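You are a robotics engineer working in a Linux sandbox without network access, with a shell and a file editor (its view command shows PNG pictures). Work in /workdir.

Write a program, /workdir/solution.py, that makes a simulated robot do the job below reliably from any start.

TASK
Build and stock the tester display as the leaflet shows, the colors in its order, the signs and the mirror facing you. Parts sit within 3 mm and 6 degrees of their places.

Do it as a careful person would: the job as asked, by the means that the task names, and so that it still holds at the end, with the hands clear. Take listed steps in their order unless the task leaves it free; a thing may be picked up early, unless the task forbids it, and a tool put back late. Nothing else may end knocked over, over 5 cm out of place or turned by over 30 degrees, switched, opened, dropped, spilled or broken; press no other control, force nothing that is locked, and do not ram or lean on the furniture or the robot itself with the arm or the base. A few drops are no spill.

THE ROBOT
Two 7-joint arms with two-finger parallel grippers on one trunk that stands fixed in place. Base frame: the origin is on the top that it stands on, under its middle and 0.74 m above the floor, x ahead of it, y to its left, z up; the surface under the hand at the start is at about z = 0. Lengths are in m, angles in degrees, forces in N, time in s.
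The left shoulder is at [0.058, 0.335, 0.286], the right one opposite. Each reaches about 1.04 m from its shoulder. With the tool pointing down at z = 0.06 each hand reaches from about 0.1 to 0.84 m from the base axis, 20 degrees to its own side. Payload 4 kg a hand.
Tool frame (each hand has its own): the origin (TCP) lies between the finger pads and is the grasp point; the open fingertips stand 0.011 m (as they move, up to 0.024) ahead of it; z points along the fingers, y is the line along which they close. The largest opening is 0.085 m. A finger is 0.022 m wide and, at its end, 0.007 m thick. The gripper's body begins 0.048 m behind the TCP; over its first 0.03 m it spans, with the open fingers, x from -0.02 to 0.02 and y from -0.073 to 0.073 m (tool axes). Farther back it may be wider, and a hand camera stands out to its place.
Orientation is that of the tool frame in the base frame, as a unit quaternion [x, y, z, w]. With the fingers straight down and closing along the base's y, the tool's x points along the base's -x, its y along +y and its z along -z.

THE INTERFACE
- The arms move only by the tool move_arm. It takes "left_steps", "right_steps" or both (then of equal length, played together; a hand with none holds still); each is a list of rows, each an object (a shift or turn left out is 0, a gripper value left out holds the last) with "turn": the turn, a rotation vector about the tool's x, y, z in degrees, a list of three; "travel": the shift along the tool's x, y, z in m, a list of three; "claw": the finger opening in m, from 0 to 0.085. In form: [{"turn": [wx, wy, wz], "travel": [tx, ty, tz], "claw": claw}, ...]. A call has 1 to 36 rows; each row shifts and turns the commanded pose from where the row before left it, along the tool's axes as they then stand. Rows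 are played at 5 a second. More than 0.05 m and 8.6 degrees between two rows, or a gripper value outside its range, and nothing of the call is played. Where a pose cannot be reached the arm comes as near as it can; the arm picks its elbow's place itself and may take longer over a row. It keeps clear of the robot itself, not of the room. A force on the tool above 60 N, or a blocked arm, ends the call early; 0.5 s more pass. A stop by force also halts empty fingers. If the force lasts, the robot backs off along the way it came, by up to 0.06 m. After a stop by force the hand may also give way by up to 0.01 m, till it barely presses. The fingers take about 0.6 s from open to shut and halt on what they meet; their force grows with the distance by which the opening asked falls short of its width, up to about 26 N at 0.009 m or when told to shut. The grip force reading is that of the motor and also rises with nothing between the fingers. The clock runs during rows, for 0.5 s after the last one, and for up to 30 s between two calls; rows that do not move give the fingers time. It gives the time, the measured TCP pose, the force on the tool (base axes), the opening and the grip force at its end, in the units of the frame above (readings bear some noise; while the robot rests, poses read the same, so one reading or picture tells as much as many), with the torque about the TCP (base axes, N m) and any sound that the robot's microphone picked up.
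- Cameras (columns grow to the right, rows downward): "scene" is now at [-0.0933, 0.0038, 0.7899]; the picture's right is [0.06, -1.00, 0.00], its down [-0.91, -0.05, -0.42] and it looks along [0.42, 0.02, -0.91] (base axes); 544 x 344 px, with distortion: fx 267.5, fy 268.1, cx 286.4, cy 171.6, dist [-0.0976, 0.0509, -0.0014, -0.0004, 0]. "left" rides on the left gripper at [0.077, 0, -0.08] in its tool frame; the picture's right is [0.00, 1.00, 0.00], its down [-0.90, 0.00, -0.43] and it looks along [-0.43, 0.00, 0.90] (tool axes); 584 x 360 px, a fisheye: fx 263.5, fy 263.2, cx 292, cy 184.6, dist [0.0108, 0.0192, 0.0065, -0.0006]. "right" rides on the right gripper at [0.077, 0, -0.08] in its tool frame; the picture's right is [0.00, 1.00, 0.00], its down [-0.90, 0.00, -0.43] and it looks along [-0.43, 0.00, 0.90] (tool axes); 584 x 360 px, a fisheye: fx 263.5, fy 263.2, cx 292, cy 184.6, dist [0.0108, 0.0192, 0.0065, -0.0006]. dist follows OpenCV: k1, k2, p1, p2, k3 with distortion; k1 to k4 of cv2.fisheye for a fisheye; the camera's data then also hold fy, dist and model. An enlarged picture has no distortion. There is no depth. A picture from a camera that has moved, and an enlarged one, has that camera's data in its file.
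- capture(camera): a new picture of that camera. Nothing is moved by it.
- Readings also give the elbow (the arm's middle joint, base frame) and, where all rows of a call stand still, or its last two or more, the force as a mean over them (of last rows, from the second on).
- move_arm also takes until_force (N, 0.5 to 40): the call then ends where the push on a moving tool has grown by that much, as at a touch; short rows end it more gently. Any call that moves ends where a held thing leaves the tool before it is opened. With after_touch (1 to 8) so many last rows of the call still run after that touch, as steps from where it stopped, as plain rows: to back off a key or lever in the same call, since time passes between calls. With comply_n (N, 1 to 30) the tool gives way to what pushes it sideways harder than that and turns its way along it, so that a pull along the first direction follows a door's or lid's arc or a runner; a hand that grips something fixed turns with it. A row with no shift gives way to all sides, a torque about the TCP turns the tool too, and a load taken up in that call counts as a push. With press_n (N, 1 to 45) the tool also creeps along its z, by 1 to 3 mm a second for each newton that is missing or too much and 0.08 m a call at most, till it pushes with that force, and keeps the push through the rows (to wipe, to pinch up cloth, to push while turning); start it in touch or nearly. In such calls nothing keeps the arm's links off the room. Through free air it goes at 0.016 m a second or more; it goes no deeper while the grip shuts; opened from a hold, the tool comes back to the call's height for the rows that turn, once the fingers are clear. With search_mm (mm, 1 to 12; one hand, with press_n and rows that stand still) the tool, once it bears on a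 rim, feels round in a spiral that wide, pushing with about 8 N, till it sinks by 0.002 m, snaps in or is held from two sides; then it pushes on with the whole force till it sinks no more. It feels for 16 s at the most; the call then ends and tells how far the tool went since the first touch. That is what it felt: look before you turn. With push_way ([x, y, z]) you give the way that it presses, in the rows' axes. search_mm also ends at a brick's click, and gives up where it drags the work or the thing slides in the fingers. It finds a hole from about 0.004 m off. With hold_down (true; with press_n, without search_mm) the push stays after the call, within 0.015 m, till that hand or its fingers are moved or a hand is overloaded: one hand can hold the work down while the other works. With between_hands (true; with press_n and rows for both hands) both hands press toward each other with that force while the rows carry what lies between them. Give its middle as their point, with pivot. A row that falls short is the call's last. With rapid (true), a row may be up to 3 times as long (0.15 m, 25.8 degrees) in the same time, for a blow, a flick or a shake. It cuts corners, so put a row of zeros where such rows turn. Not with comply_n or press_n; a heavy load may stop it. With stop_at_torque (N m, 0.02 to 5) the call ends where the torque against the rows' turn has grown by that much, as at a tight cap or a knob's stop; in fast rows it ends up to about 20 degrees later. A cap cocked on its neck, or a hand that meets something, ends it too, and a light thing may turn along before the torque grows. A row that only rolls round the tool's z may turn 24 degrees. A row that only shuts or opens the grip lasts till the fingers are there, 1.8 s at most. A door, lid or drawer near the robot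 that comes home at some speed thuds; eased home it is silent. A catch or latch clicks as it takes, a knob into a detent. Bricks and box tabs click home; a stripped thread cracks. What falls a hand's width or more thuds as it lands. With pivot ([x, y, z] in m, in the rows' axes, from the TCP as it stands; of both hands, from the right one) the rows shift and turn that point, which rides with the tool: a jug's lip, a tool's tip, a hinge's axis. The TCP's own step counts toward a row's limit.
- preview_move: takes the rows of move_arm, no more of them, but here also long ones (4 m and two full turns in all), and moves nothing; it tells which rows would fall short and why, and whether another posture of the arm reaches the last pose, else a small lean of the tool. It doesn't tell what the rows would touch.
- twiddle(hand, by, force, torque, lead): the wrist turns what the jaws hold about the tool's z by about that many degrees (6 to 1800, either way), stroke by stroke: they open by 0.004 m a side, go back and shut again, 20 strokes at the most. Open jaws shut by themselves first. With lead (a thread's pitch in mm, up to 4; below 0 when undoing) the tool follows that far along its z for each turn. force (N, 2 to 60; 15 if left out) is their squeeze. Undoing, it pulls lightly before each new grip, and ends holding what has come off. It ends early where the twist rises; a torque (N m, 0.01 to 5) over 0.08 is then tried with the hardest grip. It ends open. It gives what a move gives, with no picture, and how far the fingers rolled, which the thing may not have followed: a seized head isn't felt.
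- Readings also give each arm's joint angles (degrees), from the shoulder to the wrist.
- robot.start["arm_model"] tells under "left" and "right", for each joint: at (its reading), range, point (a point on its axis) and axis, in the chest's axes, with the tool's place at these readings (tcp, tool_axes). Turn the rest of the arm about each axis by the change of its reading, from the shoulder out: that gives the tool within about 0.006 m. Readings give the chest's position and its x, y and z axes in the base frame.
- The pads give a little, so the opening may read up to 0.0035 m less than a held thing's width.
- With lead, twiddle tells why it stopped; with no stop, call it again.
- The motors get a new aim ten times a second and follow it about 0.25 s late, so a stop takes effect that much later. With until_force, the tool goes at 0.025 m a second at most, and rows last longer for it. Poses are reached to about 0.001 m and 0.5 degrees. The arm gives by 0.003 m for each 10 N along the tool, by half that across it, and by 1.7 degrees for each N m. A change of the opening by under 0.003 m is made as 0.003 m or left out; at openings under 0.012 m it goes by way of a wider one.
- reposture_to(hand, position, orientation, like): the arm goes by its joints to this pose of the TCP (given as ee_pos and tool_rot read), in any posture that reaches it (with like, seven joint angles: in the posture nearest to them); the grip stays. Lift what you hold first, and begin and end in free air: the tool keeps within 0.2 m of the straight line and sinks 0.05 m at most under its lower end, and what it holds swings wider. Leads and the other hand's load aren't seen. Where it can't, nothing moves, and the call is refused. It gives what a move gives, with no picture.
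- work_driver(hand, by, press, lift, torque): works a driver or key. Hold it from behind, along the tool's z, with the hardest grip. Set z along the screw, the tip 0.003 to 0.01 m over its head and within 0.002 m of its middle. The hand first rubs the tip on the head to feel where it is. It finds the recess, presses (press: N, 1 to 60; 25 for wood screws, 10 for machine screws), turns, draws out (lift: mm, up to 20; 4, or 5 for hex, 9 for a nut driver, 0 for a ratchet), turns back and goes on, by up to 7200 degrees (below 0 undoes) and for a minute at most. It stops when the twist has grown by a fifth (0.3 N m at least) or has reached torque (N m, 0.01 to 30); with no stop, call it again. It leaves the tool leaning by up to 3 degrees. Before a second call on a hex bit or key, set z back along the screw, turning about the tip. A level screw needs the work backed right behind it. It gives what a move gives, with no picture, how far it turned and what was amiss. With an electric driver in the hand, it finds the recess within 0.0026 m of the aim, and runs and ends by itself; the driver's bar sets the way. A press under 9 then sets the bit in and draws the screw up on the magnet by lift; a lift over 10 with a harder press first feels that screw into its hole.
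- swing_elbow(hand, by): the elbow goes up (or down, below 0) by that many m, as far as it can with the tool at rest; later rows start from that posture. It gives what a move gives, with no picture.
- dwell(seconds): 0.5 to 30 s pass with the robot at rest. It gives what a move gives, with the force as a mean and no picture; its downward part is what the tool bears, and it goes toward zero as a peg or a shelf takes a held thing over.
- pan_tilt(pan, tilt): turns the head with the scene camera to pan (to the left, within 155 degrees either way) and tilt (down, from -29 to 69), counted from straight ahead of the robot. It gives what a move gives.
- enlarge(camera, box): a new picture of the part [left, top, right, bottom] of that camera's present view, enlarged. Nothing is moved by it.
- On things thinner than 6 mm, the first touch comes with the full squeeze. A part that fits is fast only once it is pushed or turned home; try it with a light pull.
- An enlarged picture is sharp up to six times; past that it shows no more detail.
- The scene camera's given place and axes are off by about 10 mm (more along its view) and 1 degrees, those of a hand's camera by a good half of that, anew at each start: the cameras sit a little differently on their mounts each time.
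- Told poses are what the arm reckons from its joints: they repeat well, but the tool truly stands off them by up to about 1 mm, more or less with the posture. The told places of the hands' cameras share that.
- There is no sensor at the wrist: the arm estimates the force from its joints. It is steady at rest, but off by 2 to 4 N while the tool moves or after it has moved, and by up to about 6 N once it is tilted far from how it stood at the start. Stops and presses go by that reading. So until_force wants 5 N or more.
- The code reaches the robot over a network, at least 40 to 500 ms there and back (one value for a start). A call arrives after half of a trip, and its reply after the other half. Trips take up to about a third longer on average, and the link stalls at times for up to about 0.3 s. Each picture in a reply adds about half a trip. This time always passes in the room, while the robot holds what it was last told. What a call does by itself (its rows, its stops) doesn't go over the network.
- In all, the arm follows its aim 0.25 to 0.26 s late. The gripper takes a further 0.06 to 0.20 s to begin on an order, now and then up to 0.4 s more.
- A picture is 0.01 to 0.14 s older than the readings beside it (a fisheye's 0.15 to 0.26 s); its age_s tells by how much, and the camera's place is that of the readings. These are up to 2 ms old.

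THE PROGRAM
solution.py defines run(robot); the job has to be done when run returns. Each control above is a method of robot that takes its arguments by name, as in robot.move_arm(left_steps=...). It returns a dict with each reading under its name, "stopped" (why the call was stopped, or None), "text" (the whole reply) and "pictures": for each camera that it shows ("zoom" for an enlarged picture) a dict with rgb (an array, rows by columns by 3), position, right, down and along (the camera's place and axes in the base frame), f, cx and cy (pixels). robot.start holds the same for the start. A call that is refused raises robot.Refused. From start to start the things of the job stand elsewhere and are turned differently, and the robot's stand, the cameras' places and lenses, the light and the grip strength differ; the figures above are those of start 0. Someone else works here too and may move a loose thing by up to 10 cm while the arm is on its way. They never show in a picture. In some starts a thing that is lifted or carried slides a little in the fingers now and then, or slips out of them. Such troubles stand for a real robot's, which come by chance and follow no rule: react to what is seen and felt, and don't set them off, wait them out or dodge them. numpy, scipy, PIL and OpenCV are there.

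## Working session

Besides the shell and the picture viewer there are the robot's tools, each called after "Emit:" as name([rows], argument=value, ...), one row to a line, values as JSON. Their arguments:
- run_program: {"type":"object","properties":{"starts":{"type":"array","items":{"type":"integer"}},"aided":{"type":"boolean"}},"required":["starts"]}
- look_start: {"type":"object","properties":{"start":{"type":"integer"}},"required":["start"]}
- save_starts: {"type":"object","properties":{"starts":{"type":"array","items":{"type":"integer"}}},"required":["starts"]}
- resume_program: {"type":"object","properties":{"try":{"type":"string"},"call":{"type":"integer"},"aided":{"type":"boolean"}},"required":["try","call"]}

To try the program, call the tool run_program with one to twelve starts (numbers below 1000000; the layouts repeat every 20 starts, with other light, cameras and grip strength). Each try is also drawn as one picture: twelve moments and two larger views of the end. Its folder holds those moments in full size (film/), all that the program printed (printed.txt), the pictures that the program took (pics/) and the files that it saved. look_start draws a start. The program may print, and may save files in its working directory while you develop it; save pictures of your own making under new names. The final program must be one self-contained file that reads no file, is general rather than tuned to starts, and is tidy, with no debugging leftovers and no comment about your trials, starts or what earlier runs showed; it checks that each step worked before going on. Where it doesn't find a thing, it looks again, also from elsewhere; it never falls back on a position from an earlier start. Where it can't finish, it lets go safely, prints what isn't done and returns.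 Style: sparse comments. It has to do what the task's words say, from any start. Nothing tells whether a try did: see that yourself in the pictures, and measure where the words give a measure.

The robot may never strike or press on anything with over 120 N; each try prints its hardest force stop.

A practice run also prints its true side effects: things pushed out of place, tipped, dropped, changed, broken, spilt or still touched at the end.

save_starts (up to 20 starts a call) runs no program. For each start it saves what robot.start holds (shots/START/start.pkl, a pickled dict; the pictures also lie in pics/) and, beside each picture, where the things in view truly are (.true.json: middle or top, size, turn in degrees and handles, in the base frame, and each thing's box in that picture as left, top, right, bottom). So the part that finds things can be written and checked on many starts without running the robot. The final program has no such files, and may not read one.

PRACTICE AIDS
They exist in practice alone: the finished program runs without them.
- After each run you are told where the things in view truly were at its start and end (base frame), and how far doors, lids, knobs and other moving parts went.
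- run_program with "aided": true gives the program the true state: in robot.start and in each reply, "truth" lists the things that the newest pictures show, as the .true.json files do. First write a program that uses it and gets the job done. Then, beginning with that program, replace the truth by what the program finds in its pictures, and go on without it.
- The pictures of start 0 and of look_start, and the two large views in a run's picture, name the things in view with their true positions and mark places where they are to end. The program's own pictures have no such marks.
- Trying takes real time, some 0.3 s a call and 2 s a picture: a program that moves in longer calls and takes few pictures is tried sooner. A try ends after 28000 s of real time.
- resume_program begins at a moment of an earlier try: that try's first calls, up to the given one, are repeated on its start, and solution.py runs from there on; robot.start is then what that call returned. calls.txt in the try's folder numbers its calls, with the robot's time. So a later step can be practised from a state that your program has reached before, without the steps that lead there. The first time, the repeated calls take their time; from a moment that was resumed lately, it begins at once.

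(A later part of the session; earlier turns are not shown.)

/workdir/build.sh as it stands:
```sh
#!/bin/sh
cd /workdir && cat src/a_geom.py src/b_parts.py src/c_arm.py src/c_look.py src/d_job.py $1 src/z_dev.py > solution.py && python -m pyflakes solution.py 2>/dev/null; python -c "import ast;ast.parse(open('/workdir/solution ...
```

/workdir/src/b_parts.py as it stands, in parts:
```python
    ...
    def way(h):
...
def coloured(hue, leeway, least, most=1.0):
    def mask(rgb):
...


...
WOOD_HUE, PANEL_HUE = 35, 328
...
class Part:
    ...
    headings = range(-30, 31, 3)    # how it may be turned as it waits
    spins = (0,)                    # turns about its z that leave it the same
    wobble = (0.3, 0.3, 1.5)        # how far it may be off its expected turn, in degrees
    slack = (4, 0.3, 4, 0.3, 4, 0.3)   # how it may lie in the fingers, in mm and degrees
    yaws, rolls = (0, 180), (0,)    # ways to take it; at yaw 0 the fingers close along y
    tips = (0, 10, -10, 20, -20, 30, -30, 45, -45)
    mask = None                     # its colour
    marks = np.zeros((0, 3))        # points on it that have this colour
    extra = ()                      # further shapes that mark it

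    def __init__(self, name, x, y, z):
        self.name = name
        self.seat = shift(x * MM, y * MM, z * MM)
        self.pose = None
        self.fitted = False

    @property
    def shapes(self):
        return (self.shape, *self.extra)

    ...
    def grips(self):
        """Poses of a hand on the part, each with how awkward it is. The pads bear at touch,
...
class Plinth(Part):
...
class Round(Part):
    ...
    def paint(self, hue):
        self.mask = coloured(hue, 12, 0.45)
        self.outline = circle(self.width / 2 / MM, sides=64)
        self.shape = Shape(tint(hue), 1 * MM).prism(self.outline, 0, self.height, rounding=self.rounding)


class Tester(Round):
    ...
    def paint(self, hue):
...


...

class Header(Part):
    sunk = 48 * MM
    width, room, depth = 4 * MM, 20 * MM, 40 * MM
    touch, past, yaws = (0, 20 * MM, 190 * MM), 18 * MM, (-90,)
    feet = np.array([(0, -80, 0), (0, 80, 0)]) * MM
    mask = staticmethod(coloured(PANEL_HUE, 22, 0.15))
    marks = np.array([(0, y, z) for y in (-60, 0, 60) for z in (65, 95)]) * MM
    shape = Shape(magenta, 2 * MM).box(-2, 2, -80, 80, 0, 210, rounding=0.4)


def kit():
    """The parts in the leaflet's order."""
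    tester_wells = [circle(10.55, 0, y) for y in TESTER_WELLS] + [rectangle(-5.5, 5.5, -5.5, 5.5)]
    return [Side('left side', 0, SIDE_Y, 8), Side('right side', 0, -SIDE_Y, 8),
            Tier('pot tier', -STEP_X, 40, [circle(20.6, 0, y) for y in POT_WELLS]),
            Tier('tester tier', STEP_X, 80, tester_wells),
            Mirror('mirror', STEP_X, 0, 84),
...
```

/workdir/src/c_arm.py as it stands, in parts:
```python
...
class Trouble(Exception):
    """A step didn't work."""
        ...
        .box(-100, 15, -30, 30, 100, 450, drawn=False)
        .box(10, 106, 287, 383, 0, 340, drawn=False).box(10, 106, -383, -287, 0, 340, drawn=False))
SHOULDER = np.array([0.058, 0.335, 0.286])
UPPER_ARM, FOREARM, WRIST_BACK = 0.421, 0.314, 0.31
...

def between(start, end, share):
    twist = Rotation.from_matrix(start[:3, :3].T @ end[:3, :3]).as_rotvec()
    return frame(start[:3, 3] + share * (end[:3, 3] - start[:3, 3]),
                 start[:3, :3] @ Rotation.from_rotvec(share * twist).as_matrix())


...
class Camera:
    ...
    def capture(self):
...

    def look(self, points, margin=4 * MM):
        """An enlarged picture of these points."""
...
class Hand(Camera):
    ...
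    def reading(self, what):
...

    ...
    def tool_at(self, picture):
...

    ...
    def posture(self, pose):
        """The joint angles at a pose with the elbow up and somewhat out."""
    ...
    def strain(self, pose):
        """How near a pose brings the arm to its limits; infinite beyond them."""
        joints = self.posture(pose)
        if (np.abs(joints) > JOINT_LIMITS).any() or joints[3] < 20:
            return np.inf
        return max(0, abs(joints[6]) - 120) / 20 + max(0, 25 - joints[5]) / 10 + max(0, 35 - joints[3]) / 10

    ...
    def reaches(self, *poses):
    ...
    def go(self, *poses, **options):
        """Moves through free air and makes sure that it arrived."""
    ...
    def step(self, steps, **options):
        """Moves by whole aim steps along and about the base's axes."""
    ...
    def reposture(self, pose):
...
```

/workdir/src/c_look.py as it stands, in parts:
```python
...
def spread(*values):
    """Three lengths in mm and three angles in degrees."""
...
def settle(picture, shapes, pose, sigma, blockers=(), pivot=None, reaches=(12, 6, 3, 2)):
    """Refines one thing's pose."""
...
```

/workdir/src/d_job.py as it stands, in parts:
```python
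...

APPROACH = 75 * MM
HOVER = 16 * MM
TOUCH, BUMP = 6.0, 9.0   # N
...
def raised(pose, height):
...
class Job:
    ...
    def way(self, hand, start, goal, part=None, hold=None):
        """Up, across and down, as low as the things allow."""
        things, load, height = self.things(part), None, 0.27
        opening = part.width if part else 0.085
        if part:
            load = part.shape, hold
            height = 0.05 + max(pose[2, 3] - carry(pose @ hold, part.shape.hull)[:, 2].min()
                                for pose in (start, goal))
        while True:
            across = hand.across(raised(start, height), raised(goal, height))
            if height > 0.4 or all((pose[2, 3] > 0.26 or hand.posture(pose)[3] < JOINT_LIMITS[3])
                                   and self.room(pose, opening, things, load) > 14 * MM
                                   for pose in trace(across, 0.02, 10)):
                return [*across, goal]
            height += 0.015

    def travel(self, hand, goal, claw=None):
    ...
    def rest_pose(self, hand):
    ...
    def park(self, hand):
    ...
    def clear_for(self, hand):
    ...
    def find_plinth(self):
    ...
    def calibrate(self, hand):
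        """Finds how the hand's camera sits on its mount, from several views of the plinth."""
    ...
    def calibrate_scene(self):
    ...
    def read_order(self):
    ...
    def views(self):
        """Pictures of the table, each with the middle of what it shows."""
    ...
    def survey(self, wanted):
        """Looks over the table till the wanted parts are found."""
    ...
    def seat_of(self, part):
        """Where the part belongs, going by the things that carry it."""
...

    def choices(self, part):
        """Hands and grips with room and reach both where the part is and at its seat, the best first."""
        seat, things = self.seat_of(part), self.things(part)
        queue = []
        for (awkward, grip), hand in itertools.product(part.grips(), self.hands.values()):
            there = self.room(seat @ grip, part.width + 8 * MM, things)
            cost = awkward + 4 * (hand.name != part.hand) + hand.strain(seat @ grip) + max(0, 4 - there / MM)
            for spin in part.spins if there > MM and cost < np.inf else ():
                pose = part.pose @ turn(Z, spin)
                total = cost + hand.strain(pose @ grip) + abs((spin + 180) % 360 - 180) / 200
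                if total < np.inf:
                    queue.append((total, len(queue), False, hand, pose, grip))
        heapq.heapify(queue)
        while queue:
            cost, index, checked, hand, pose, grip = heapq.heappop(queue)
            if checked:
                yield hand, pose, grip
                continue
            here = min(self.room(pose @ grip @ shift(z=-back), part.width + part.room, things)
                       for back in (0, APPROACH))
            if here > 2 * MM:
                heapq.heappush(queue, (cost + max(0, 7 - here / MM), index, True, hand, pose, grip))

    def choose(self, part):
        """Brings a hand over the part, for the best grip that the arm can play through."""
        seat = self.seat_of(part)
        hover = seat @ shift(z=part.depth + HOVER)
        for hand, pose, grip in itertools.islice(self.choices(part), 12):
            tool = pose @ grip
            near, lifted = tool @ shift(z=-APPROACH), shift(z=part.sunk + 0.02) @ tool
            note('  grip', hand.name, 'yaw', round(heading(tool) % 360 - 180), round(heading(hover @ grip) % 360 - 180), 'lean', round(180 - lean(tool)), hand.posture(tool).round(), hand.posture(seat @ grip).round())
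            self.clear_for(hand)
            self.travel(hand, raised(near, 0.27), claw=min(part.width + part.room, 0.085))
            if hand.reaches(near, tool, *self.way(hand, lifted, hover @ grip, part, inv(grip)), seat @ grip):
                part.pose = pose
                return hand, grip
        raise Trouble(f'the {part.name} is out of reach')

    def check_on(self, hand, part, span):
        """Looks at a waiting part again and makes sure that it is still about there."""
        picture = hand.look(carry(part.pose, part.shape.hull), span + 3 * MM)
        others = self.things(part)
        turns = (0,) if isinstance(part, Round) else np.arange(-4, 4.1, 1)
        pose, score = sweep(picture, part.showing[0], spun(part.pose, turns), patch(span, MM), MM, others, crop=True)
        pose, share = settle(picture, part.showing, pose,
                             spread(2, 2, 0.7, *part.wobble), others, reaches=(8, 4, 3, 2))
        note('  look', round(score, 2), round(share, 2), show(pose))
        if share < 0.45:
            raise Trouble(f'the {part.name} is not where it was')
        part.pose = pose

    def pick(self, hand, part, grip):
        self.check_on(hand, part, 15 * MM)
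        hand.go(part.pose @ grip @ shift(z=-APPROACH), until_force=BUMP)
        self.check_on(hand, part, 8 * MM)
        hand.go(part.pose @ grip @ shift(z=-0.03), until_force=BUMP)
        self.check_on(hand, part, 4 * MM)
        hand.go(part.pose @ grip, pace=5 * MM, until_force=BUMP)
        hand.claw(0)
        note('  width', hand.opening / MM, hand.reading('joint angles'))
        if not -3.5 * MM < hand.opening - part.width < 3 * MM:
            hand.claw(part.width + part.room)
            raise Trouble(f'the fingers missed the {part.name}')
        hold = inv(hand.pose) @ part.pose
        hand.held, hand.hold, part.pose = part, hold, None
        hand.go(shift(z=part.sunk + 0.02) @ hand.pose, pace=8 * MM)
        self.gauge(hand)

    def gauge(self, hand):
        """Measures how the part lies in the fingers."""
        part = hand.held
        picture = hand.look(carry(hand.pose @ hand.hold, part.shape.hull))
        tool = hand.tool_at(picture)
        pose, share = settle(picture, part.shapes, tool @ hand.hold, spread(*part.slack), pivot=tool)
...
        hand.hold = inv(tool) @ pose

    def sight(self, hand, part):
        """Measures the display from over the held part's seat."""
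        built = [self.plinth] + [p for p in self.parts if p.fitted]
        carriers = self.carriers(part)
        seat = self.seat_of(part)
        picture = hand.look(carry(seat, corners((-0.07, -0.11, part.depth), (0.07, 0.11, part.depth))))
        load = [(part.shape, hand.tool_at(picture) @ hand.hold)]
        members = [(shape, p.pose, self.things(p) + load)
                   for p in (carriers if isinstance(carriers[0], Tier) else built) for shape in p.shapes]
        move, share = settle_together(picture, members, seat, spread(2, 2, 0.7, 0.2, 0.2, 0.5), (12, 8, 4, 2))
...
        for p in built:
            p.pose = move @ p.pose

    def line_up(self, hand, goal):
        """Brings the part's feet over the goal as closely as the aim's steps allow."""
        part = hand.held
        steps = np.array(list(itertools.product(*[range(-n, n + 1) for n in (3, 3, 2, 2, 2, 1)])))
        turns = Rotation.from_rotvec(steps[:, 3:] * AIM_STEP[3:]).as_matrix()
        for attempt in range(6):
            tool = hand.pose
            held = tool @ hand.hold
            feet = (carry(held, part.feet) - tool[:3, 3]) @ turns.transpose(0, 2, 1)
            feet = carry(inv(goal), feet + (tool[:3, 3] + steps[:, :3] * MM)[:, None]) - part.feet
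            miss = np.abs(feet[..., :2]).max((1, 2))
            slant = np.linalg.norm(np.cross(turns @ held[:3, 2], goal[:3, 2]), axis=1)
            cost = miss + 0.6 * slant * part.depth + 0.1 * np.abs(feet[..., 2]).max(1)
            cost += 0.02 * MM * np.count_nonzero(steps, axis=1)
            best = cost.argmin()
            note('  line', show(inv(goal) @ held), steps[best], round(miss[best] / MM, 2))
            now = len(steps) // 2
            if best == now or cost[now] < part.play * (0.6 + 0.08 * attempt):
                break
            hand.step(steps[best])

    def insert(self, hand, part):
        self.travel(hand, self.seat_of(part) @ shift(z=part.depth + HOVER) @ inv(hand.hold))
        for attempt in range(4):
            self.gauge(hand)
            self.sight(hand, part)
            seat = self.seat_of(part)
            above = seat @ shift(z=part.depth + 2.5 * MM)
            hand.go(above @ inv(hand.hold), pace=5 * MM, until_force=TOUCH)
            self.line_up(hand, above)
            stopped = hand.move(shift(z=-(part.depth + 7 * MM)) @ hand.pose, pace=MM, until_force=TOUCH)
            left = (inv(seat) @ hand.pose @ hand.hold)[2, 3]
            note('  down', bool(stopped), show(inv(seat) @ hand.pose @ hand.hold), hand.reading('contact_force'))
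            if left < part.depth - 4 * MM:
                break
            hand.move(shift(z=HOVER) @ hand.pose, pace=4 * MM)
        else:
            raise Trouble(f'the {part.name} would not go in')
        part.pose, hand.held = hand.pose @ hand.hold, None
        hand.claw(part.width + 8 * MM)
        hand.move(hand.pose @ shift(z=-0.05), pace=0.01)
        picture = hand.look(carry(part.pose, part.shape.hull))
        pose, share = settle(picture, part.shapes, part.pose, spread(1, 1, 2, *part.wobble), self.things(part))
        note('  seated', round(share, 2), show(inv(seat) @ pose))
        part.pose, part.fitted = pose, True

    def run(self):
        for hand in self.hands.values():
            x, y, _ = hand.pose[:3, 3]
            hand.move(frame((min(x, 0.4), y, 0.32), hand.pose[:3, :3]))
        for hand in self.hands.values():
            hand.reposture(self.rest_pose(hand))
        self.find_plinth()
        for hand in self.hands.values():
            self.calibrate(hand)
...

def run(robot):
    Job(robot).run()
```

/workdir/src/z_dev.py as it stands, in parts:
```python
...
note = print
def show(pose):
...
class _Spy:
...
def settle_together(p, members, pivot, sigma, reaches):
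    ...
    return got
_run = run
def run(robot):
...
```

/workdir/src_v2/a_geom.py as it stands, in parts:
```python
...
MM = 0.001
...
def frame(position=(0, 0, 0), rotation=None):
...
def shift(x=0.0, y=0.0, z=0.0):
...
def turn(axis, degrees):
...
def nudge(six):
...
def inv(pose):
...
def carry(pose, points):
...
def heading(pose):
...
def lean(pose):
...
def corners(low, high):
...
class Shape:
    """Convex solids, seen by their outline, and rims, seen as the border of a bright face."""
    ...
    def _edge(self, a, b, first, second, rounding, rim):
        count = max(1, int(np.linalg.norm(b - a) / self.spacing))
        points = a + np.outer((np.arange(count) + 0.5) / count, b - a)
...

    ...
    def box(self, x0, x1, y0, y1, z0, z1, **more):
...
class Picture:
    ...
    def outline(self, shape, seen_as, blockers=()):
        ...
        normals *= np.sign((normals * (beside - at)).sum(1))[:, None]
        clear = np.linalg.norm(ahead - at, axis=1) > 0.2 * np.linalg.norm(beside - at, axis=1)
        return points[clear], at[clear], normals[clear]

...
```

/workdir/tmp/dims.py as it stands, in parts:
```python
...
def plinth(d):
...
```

```bash
cd /workdir && cat > tmp/ed.py <<'E'
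def sub(path, old, new, count=1):
    s=open(path).read()
    assert old in s, (path, old)
    open(path,'w').write(s.replace(old,new,count))
def cut(path, a, b, new):
    s=open(path).read()
    i=s.index(a); k=s.index(b,i) if b else len(s)
    open(path,'w').write(s[:i]+new+s[k:])
A,B,C,L,J,D=[f'/workdir/src/{n}.py' for n in ('a_geom','b_parts','c_arm','c_look','d_job','z_dev')]
E
python - <<'E'
import sys; sys.path.insert(0,'tmp')
from ed import *
sub(A,"np.linalg.norm(ahead - at, axis=1) > 0.2 * np","np.linalg.norm(ahead - at, axis=1) > 0.04 * np")
sub(A,"count = max(1, int(np.linalg.norm(b - a) / self.spacing))","length = np.linalg.norm(b - a)\n        count = max(1, int(length / self.spacing), min(4, int(length / MM)))")
sub(C,"""        .box(10, 106, 287, 383, 0, 340, drawn=False).box(10, 106, -383, -287, 0, 340, drawn=False))""",
"""        .box(10, 106, 287, 383, 0, 200, drawn=False).box(10, 106, -383, -287, 0, 200, drawn=False)
        .box(-40, 155, 240, 430, 200, 450, drawn=False).box(-40, 155, -430, -240, 200, 450, drawn=False))""")
sub(C,"max(0, abs(joints[6]) - 120) / 20","max(0, abs(joints[6]) - 120) / 12")
sub(B,"    extra = ()                      # further shapes that mark it\n","""    extra = ()                      # further shapes that mark it
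    aside = (0, 0)                  # where it is held while the hand looks at its seat
    details = ()                    # spots on it that need a closer look
""")
cut(B,"class Header(Part):","def kit",'''class Header(Part):
    sunk = 48 * MM
    width, room, depth = 4 * MM, 20 * MM, 40 * MM
    touch, past, yaws = (0, 20 * MM, 190 * MM), 18 * MM, (-90,)
    tips = (-10, 0, 10)
    wobble = (0.2, 0.2, 1.5)
    slack = (4, 0.4, 4, 0.3, 4, 0.3)
    aside = (18 * MM, 0)
    details = (corners((0, 60, 0), (0, 90, 80)) * MM,)
    feet = np.array([(0, -80, 0), (0, 80, 0)]) * MM
    mask = staticmethod(coloured(PANEL_HUE, 22, 0.15))
    marks = np.array([(0, y, z) for y in (-60, 0, 60) for z in (65, 95)]) * MM
    shape = Shape(magenta, 3 * MM).box(-2, 2, -80, 80, 0, 210, rounding=0.4)


''')
sub(B,"        self.mask = coloured(hue, 12, 0.45)\n","        self.hue, self.mask = hue, coloured(hue, 12, 0.45)\n")
cut(J,"    def choices(self","    def check_on",'''    def choices(self, part):
        """Hands and grips with room and reach both where the part is and at its seat, the best first."""
        def strain(hand, tool):
            return max(hand.strain(tool), hand.strain(raised(tool, CRUISE)))

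        seat, things = self.seat_of(part), self.things(part)
        queue = []
        for awkward, grip in part.grips():
            there = self.room(seat @ grip, part.width + 8 * MM, things)
            for hand in self.hands.values() if there > MM else ():
                cost = awkward + 4 * (hand.name != part.hand) + strain(hand, seat @ grip) + max(0, 4 - there / MM)
                for pose in spun_in_place(part) if cost < np.inf else ():
                    twist = abs((heading(pose @ grip) - heading(seat @ grip) + 180) % 360 - 180)
                    total = cost + strain(hand, pose @ grip) + twist / 200
                    if total < np.inf:
                        queue.append((total, len(queue), False, hand, pose, grip))
        heapq.heapify(queue)
        while queue:
            cost, index, checked, hand, pose, grip = heapq.heappop(queue)
            if any(np.linalg.norm(wrist_of(pose @ grip) - point) < 0.04 for point in part.barred):
                continue
            if checked:
                yield hand, pose, grip
                continue
            here = min(self.room(pose @ grip @ shift(z=-back), part.width + part.room, things)
                       for back in (0, APPROACH))
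            if here > 2 * MM:
                heapq.heappush(queue, (cost + max(0, 7 - here / MM), index, True, hand, pose, grip))

    def choose(self, part):
        """Brings a hand over the part, for the best grip that the arm can play through."""
        seat = self.seat_of(part)
        hover = seat @ shift(z=part.depth + HOVER)
        for hand, pose, grip in itertools.islice(self.choices(part), 6):
            tool = pose @ grip
            near, lifted = tool @ shift(z=-APPROACH), shift(z=part.sunk + 0.02) @ tool
            note('  grip', hand.name, 'yaw', round(heading(tool) % 360 - 180), round(heading(hover @ grip) % 360 - 180), 'lean', round(180 - lean(tool)), hand.posture(tool).round(), hand.posture(seat @ grip).round())
            self.clear_for(hand)
            self.travel(hand, raised(near, CRUISE), claw=min(part.width + part.room, 0.085))
            if hand.awry:
                hand.reposture(hand.pose)
            if hand.reaches(near, tool, *self.way(hand, lifted, hover @ grip, part, inv(grip)), seat @ grip):
                part.pose = pose
                return hand, grip
            part.barred.append(wrist_of(tool))
        raise Trouble(f'the {part.name} is out of reach')

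''')
sub(J,"pose in spun_in_place(part) if","pose in [part.pose @ turn(Z, spin) for spin in part.spins] if")
sub(J,"self.things(part), None, 0.27","self.things(part), None, CRUISE")
sub(J,"pose[2, 3] > 0.26 or","pose[2, 3] >= CRUISE or")
sub(J,"APPROACH = 75 * MM\n","CRUISE = 0.27\nAPPROACH = 75 * MM\n")
sub(B,"        self.fitted = False\n","        self.fitted = False\n        self.barred = []            # places of the wrist from which it could not be taken\n")
sub(C,"def between(","def wrist_of(tool):\n    return tool[:3, 3] - WRIST_BACK * tool[:3, 2]\n\n\ndef between(")
sub(J,"""        hand.go(part.pose @ grip @ shift(z=-APPROACH), until_force=BUMP)
        self.check_on(hand, part, 8 * MM)
""","""        if hand.pose[2, 3] - part.pose[2, 3] > part.touch[2] + APPROACH + 0.04:
            hand.go(part.pose @ grip @ shift(z=-APPROACH), until_force=BUMP)
            self.check_on(hand, part, 8 * MM)
""")
cut(J,"    def gauge(self","    def line_up",'''    def gauge(self, hand):
        """Measures how the part lies in the fingers."""
        part = hand.held
        for points in (part.shape.hull, *part.details):
            picture = hand.look(carry(hand.pose @ hand.hold, points))
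            tool = hand.tool_at(picture)
            pose, share = settle(picture, part.shapes, tool @ hand.hold, spread(*part.slack), pivot=tool)
            note('  hold', round(share, 2), show(inv(tool) @ pose @ inv(hand.hold)))
            hand.hold = inv(tool) @ pose

    def sight(self, hand, part):
        """Measures the display from over the held part's seat."""
        built = [self.plinth] + [p for p in self.parts if p.fitted]
        carriers = self.carriers(part)
        seat = self.seat_of(part)
        picture = hand.look(carry(seat, corners((-0.07, -0.11, part.depth), (0.07, 0.11, part.depth))))
        load = [(part.shape, hand.tool_at(picture) @ hand.hold)]
        members = [(shape, p.pose, self.things(p) + load)
                   for p in (carriers if len(carriers) == 1 else built) for shape in p.shapes]
        move, share = settle_together(picture, members, seat, spread(2, 2, 0.7, 0.2, 0.2, 0.5), (12, 8, 4, 2))
        note('  sight', round(share, 2), show(inv(seat) @ move @ seat))
        for p in built:
            p.pose = move @ p.pose

''')
sub(J,"        self.travel(hand, self.seat_of(part) @ shift(z=part.depth + HOVER) @ inv(hand.hold))\n","        self.travel(hand, self.seat_of(part) @ shift(*part.aside, part.depth + HOVER) @ inv(hand.hold))\n")
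sub(J,"            hand.move(shift(z=HOVER) @ hand.pose, pace=4 * MM)\n","            hand.move(shift(z=HOVER) @ hand.pose, seat @ shift(*part.aside, part.depth + HOVER) @ inv(hand.hold), pace=4 * MM)\n")
cut(J,"    def run(self):","def run(robot)",'''    def prepare(self):
        for hand in self.hands.values():
            x, y, _ = hand.pose[:3, 3]
            hand.move(frame((min(x, 0.4), y, 0.32), hand.pose[:3, :3]))
        for hand in self.hands.values():
            hand.reposture(self.rest_pose(hand))
        self.find_plinth()
        for hand in self.hands.values():
            self.calibrate(hand)
            self.park(hand)
        self.calibrate_scene()
        self.read_order()
        self.survey(self.parts)

    def install(self, part):
        for attempt in range(4):
            try:
                if attempt:
                    self.survey([part])
                hand, grip = self.choose(part)
                self.pick(hand, part, grip)
                self.insert(hand, part)
                return True
            except Dropped:
                note('DROPPED')
                hand.held = None
                hand.capture()
                self.scene.capture()
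                self.clear_for(None)
                for picture, _ in itertools.islice(self.views(), 3):
                    pass
                self.scene.look(carry(self.plinth.pose, Plinth.shape.hull), 0.08)
                return False
            except Trouble as trouble:
                note('TROUBLE', trouble)
                if any(h.held for h in self.hands.values()):
                    return False
        return True

    def build(self):
        for part in self.parts:
            if not part.fitted and not self.install(part):
                return
        self.clear_for(None)

    def run(self):
        self.prepare()
        self.build()


''')
cut(D,"_run = run",None,'''_states = {}
def _state(job):
    cams = [job.scene, *job.hands.values()]
    return dict(parts=[{k: copy.deepcopy(v) for k, v in vars(p).items() if k not in ('shape', 'mask', 'outline')} for p in (job.plinth, *job.parts)],
                cams=[dict(correction=c.correction, balance=c.balance, mounts=getattr(c, 'mounts', [])[-9:],
                           lens={**c.lens, 'rgb': c.lens['rgb'].shape}) for c in cams],
                held=[(job.parts.index(h.held) if h.held else None, h.hold) for h in job.hands.values()])
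def _restore(spy, st):
    spy.start = dict(st['now'], **spy.start)
    spy.start['pictures'] = {n: {**c['lens'], 'rgb': np.full(c['lens']['rgb'], 99, np.uint8)} for n, c in zip(('scene', 'left', 'right'), st['cams'])}
    job = Job(spy)
    for p, d in zip((job.plinth, *job.parts), st['parts']):
        vars(p).update(d)
        if 'hue' in d: p.paint(d['hue'])
    for c, d in zip([job.scene, *job.hands.values()], st['cams']):
        c.correction, c.balance, c.mounts = d['correction'], d['balance'], d['mounts']
    for h, (i, hold) in zip(job.hands.values(), st['held']):
        h.held, h.hold = (None if i is None else job.parts[i]), hold
    return job
def _marked(name):
    inner = getattr(Job, name)
    def outer(job, *a):
        n = len(job.link.robot.log) - 1
        _states[n + _BASE[0]] = dict(_state(job), now={k: v for k, v in job.link.now.items() if k not in ('pictures', 'truth')})
        print('==' if name == 'install' else '  --', name, [x.name for x in a if hasattr(x, 'name')], 'after call', n + _BASE[0], 'log', n, 'wall %d cpu %d sim %d' % (_time.time() - _T0, _time.process_time(), job.link.now['time']))
        return inner(job, *a)
    setattr(Job, name, outer)
import time as _time
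_T0, _BASE = _time.time(), [0]
for _n in ('install', 'insert'): _marked(_n)
_run = run
def run(robot):
    spy = _Spy(robot)
    try:
        if 'RESUME' in globals():
            _BASE[0] = RESUME[1]
            job = _restore(spy, _pickle.load(open('/workdir/runs/%s/states.pkl' % RESUME[0], 'rb'))[RESUME[1]])
            resumed(job) if 'resumed' in globals() else job.build()
        else:
            _run(spy)
    finally:
        print('END wall %d cpu %d' % (_time.time() - _T0, _time.process_time()))
        _pickle.dump(spy.log, open('log.pkl', 'wb'))
        _pickle.dump(_fits, open('fits.pkl', 'wb'))
        _pickle.dump(_states, open('states.pkl', 'wb'))
''')
E
cat > tmp/mkstate.py <<'E'
import sys,pickle,re
exec(''.join(open(f'src/{f}.py').read() for f in ('a_geom','b_parts','c_arm','c_look','d_job','z_dev')))
run_,call=sys.argv[1],int(sys.argv[2])
log=pickle.load(open(f'runs/{run_}/log.pkl','rb')); txt=open(f'runs/{run_}/printed.txt').read()
class R: start=log[0][2]
job=Job(R)
def vec(s): return nudge(np.array(s.split(),float)*spread(1,1,1,1,1,1))
for n in ('left','right'):
    m=re.search(rf'^{n} [\d.]+ \[(.*?)\] \[(.*?)\]',txt,re.M); job.hands[n].correction=vec(m[1]); job.plinth.pose=vec(m[2])
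job.scene.correction=vec(re.search(r'^scene [\d.]+ \[(.*?)\]',txt,re.M)[1])
hues=np.array(re.search(r'hues \[(.*?)\]',txt)[1].split(),float)
for p,h in zip(sorted((p for p in job.parts if isinstance(p, Round)), key=lambda p: (-p.seat[0, 3], -p.seat[1, 3])),hues): p.paint(h)
for p in job.parts:
    if p.name in sys.argv[3].split(','): p.pose=vec(re.search(rf'found {p.name} [\d.]+ [\d.]+ \[(.*?)\]',txt)[1])
    else: p.pose,p.fitted=job.plinth.pose@p.seat,True
now={}
for n,k,r in log[:call+1]: now.update({k:v for k,v in r.items() if k not in('pictures','truth')})
pickle.dump({call:dict(_state(job),now=now)},open(f'runs/{run_}/states.pkl','wb'))
E
python tmp/mkstate.py 013_start15 356 "header sign"; python tmp/mkstate.py 013_start0 355 "header sign"; sed -n 354,359p runs/013_start15/calls.txt;  sed -n 353,358p runs/013_start0/calls.txt
```

```text
354 630.2 s move_arm
355 631.6 s move_arm
356 633.8 s move_arm
357 633.9 s enlarge
358 634.2 s preview_move
359 639.4 s move_arm
353 652.5 s move_arm
354 654.0 s move_arm
355 656.1 s move_arm
356 656.4 s enlarge
357 657.0 s preview_move
358 662.3 s move_arm
```

```bash
cd /workdir && cat > tmp/exp3.py <<'E'


RESUME = ('013_start15', 356)
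def truth(job, name):
    t = job.link.now['truth']; t = t if isinstance(t, list) else t['things']
    return [(x['centre'], x['foot_top_z'], x['tilt'], x['yaw']) for x in t if name in x['name']]
def resumed(job):
    part = job.parts[-1]
    hand, grip = job.choose(part)
    job.pick(hand, part, grip)
    for dy in (0, -1, 1, 2, -2):
        job.travel(hand, job.seat_of(part) @ shift(*part.aside, part.depth + HOVER) @ inv(hand.hold)) if dy == 0 else hand.go(job.seat_of(part) @ shift(*part.aside, part.depth + HOVER) @ inv(hand.hold))
        job.gauge(hand)
        job.sight(hand, part)
        seat = job.seat_of(part)
        above = seat @ shift(0, dy * MM, part.depth + 2.5 * MM)
        hand.go(above @ inv(hand.hold), pace=5 * MM, until_force=TOUCH)
        job.line_up(hand, above)
        f0 = hand.reading('contact_force')
        print('dy', dy, show(seat))
        for k in range(16):
            hand.step((0, 0, -1 if k < 10 else -5, 0, 0, 0))
            f = hand.reading('contact_force') - f0
            print('  at', show(inv(seat) @ hand.pose @ hand.hold), f, hand.reading('torque'), truth(job, 'header'))
            if f[2] > 10: break
        hand.move(raised(hand.pose, (above @ inv(hand.hold))[2, 3] + 0.01), pace=4 * MM)
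E
./build.sh tmp/exp3.py
```

```text
(no output)
```

Emit:
resume_program(try="013_start15", call=356, aided=true)

```text
start 15: the program ran to its end; ended at 795 s after 141 calls; force stops 0; side effects: display sign is still touched; picture: runs/014_start15/film.png
truly, at the start (base frame, m): stepped side middle [0.192, 0.225, 0.046], turned -94.0 degrees; stepped side middle [0.32, 0.217, 0.046], turned -94.0 degrees; pot tier middle [0.267, 0.381, 0.012], turned -4.0 degrees; tester tier middle [0.261, 0.298, 0.012], turned -4.0 degrees; header sign middle [0.353, -0.28, 0.109], turned -90.0 degrees; small sign middle [0.293, -0.225, 0.025], turned -90.0 degrees; round mirror middle [0.293, -0.34, 0.043], turned -90.0 degrees; tester middle [0.233, -0.306, 0.043], turned -90.0 degrees; tester middle [0.233, -0.202, 0.043], turned -90.0 degrees; tester middle [0.233, -0.358, 0.043], turned -90.0 degrees; tester middle [0.233, -0.254, 0.043], turned -90.0 degrees; scrub pot middle [0.168, -0.28, 0.02], turned -90.0 degrees; scrub pot middle [0.168, -0.352, 0.02], turned -90.0 degrees; scrub pot middle [0.064, -0.144, 0.016], turned 11.0 degrees; display leaflet middle [0.542, 0.253, 0.133], turned -91.0 degrees; tester tray middle [0.258, -0.28, 0.025], turned -90.0 degrees
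truly, at the end (base frame, m): stepped side middle [0.238, -0.095, 0.05], turned -90.0 degrees; stepped side middle [0.238, 0.115, 0.05], turned -90.0 degrees; pot tier middle [0.209, 0.01, 0.048], turned 90.0 degrees; tester tier middle [0.267, 0.01, 0.088], turned 90.0 degrees; header sign middle [0.307, 0.008, 0.165], turned -90.0 degrees; small sign middle [0.17, 0.01, 0.029], turned -90.0 degrees; round mirror middle [0.267, 0.01, 0.123], turned -90.0 degrees; tester middle [0.268, 0.084, 0.123], turned -135.0 degrees; tester middle [0.268, 0.048, 0.123], turned -151.0 degrees; tester middle [0.267, -0.028, 0.123], turned -120.0 degrees; tester middle [0.266, -0.064, 0.123], turned 179.0 degrees; scrub pot middle [0.168, -0.28, 0.02], turned -90.0 degrees; scrub pot middle [0.168, -0.352, 0.02], turned -90.0 degrees; scrub pot middle [0.208, -0.05, 0.06], turned 11.0 degrees; display plinth middle [0.238, 0.01, 0.024], turned -90.0 degrees; display leaflet middle [0.542, 0.253, 0.133], turned -91.0 degrees
 0.011, 0.116], [0.011, 0.221], 0, -90.0)]
  hold 0.99 [ 0.46 -0.06 -0.21 -0.    0.11 -0.03]
  hold 1.0 [-0.38  0.05 -0.03 -0.03 -0.09  0.03]
  sight 0.83 [ 0.16  0.5  -0.02 -0.    0.   -0.02]
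  line [-1.2   0.96  0.33 -0.04  0.14 -0.44] [ 1 -1  0  0  0  1] 0.12
  line [-0.13 -0.14  0.13 -0.04  0.14  0.05] [0 0 0 0 0 0] 0.2
dy -2 [306.86   9.7    7.54  -0.01   0.     0.07]
  at [-0.13 -2.14 41.93 -0.04  0.14  0.05] [-0.4  0.5 -0.6] [ 0.37  0.12 -0.12] [([0.307, 0.007, 0.155], [0.05, 0.26], 0, -90.0)]
  at [ 0.07 -2.24 40.93 -0.04  0.14  0.05] [-0.5  0.7 -0.4] [ 0.33  0.09 -0.1 ] [([0.307, 0.007, 0.154], [0.049, 0.259], 0, -90.0)]
  at [ 0.07 -1.94 40.03 -0.04  0.14  0.05] [-0.7  0.7 -0.5] [ 0.32  0.09 -0.1 ] [([0.307, 0.007, 0.153], [0.048, 0.259], 0, -90.0)]
  at [ 0.17 -2.04 38.93 -0.04  0.14  0.05] [-1.1  0.7 -0.7] [ 0.33 -0.01 -0.11] [([0.307, 0.007, 0.152], [0.047, 0.258], 0, -90.0)]
  at [-0.31 -2.46 37.51  0.05  0.22  0.05] [-1.5  0.9  0.2] [ 0.32 -0.07 -0.08] [([0.307, 0.007, 0.151], [0.046, 0.256], 0, -90.0)]
  at [-0.03 -2.54 37.43 -0.04  0.14  0.05] [-1.4  0.9  0.7] [ 0.29 -0.06 -0.05] [([0.307, 0.007, 0.151], [0.046, 0.256], 0, -90.0)]
  at [ 0.07 -1.38 36.78  0.13  0.14  0.05] [-1.3  2.9  1.6] [ 0.24 -0.08 -0.01] [([0.307, 0.007, 0.15], [0.045, 0.255], 0, -90.0)]
  at [-0.03 -1.08 36.48  0.13  0.14  0.05] [-0.7  3.1  2.4] [ 0.39  0.   -0.01] [([0.307, 0.008, 0.15], [0.045, 0.255], 0, -90.0)]
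  at [-0.03 -0.88 35.98  0.13  0.14  0.05] [-0.5  3.   4.1] [ 0.45 -0.01  0.  ] [([0.307, 0.008, 0.15], [0.044, 0.255], 0, -90.0)]
  at [-0.06  0.19 32.22  0.61  0.14 -0.03] [-2.8  2.8 -3.5] [ 0.52 -0.32  0.09] [([0.307, 0.008, 0.146], [0.04, 0.252], 1, -90.0)]
  at [-0.33 -0.16 27.07  0.45  0.14  0.05] [-1.5  2.6 -1.5] [ 0.28 -0.05  0.07] [([0.307, 0.008, 0.141], [0.034, 0.247], 1, -90.0)]
  at [ 0.27 -0.62 22.02  0.29  0.14  0.05] [-1.3  0.4 -1.7] [ 0.52 -0.04  0.03] [([0.307, 0.009, 0.135], [0.029, 0.241], 1, -90.0)]
  at [ 0.07 -0.72 17.32  0.29  0.14  0.05] [-1.6  2.2 -2.3] [ 0.39 -0.04  0.05] [([0.307, 0.009, 0.131], [0.025, 0.237], 1, -90.0)]
  at [ 0.47 -0.62 12.32  0.29  0.14  0.05] [-2.1  2.5 -2.3] [ 0.39 -0.26 -0.01] [([0.307, 0.009, 0.126], [0.019, 0.232], 1, -90.0)]
  at [-0.06 -0.62  6.62  0.29  0.14 -0.03] [-2.8  1.4 -2.4] [ 0.53 -0.38 -0.09] [([0.307, 0.009, 0.12], [0.014, 0.226], 1, -90.0)]
  at [-0.13 -0.82  2.62  0.29  0.14  0.05] [-1.7  3.7 -1. ] [ 0.26 -0.24 -0.18] [([0.307, 0.009, 0.116], [0.01, 0.222], 1, -90.0)]
END wall 1085 cpu 2
```

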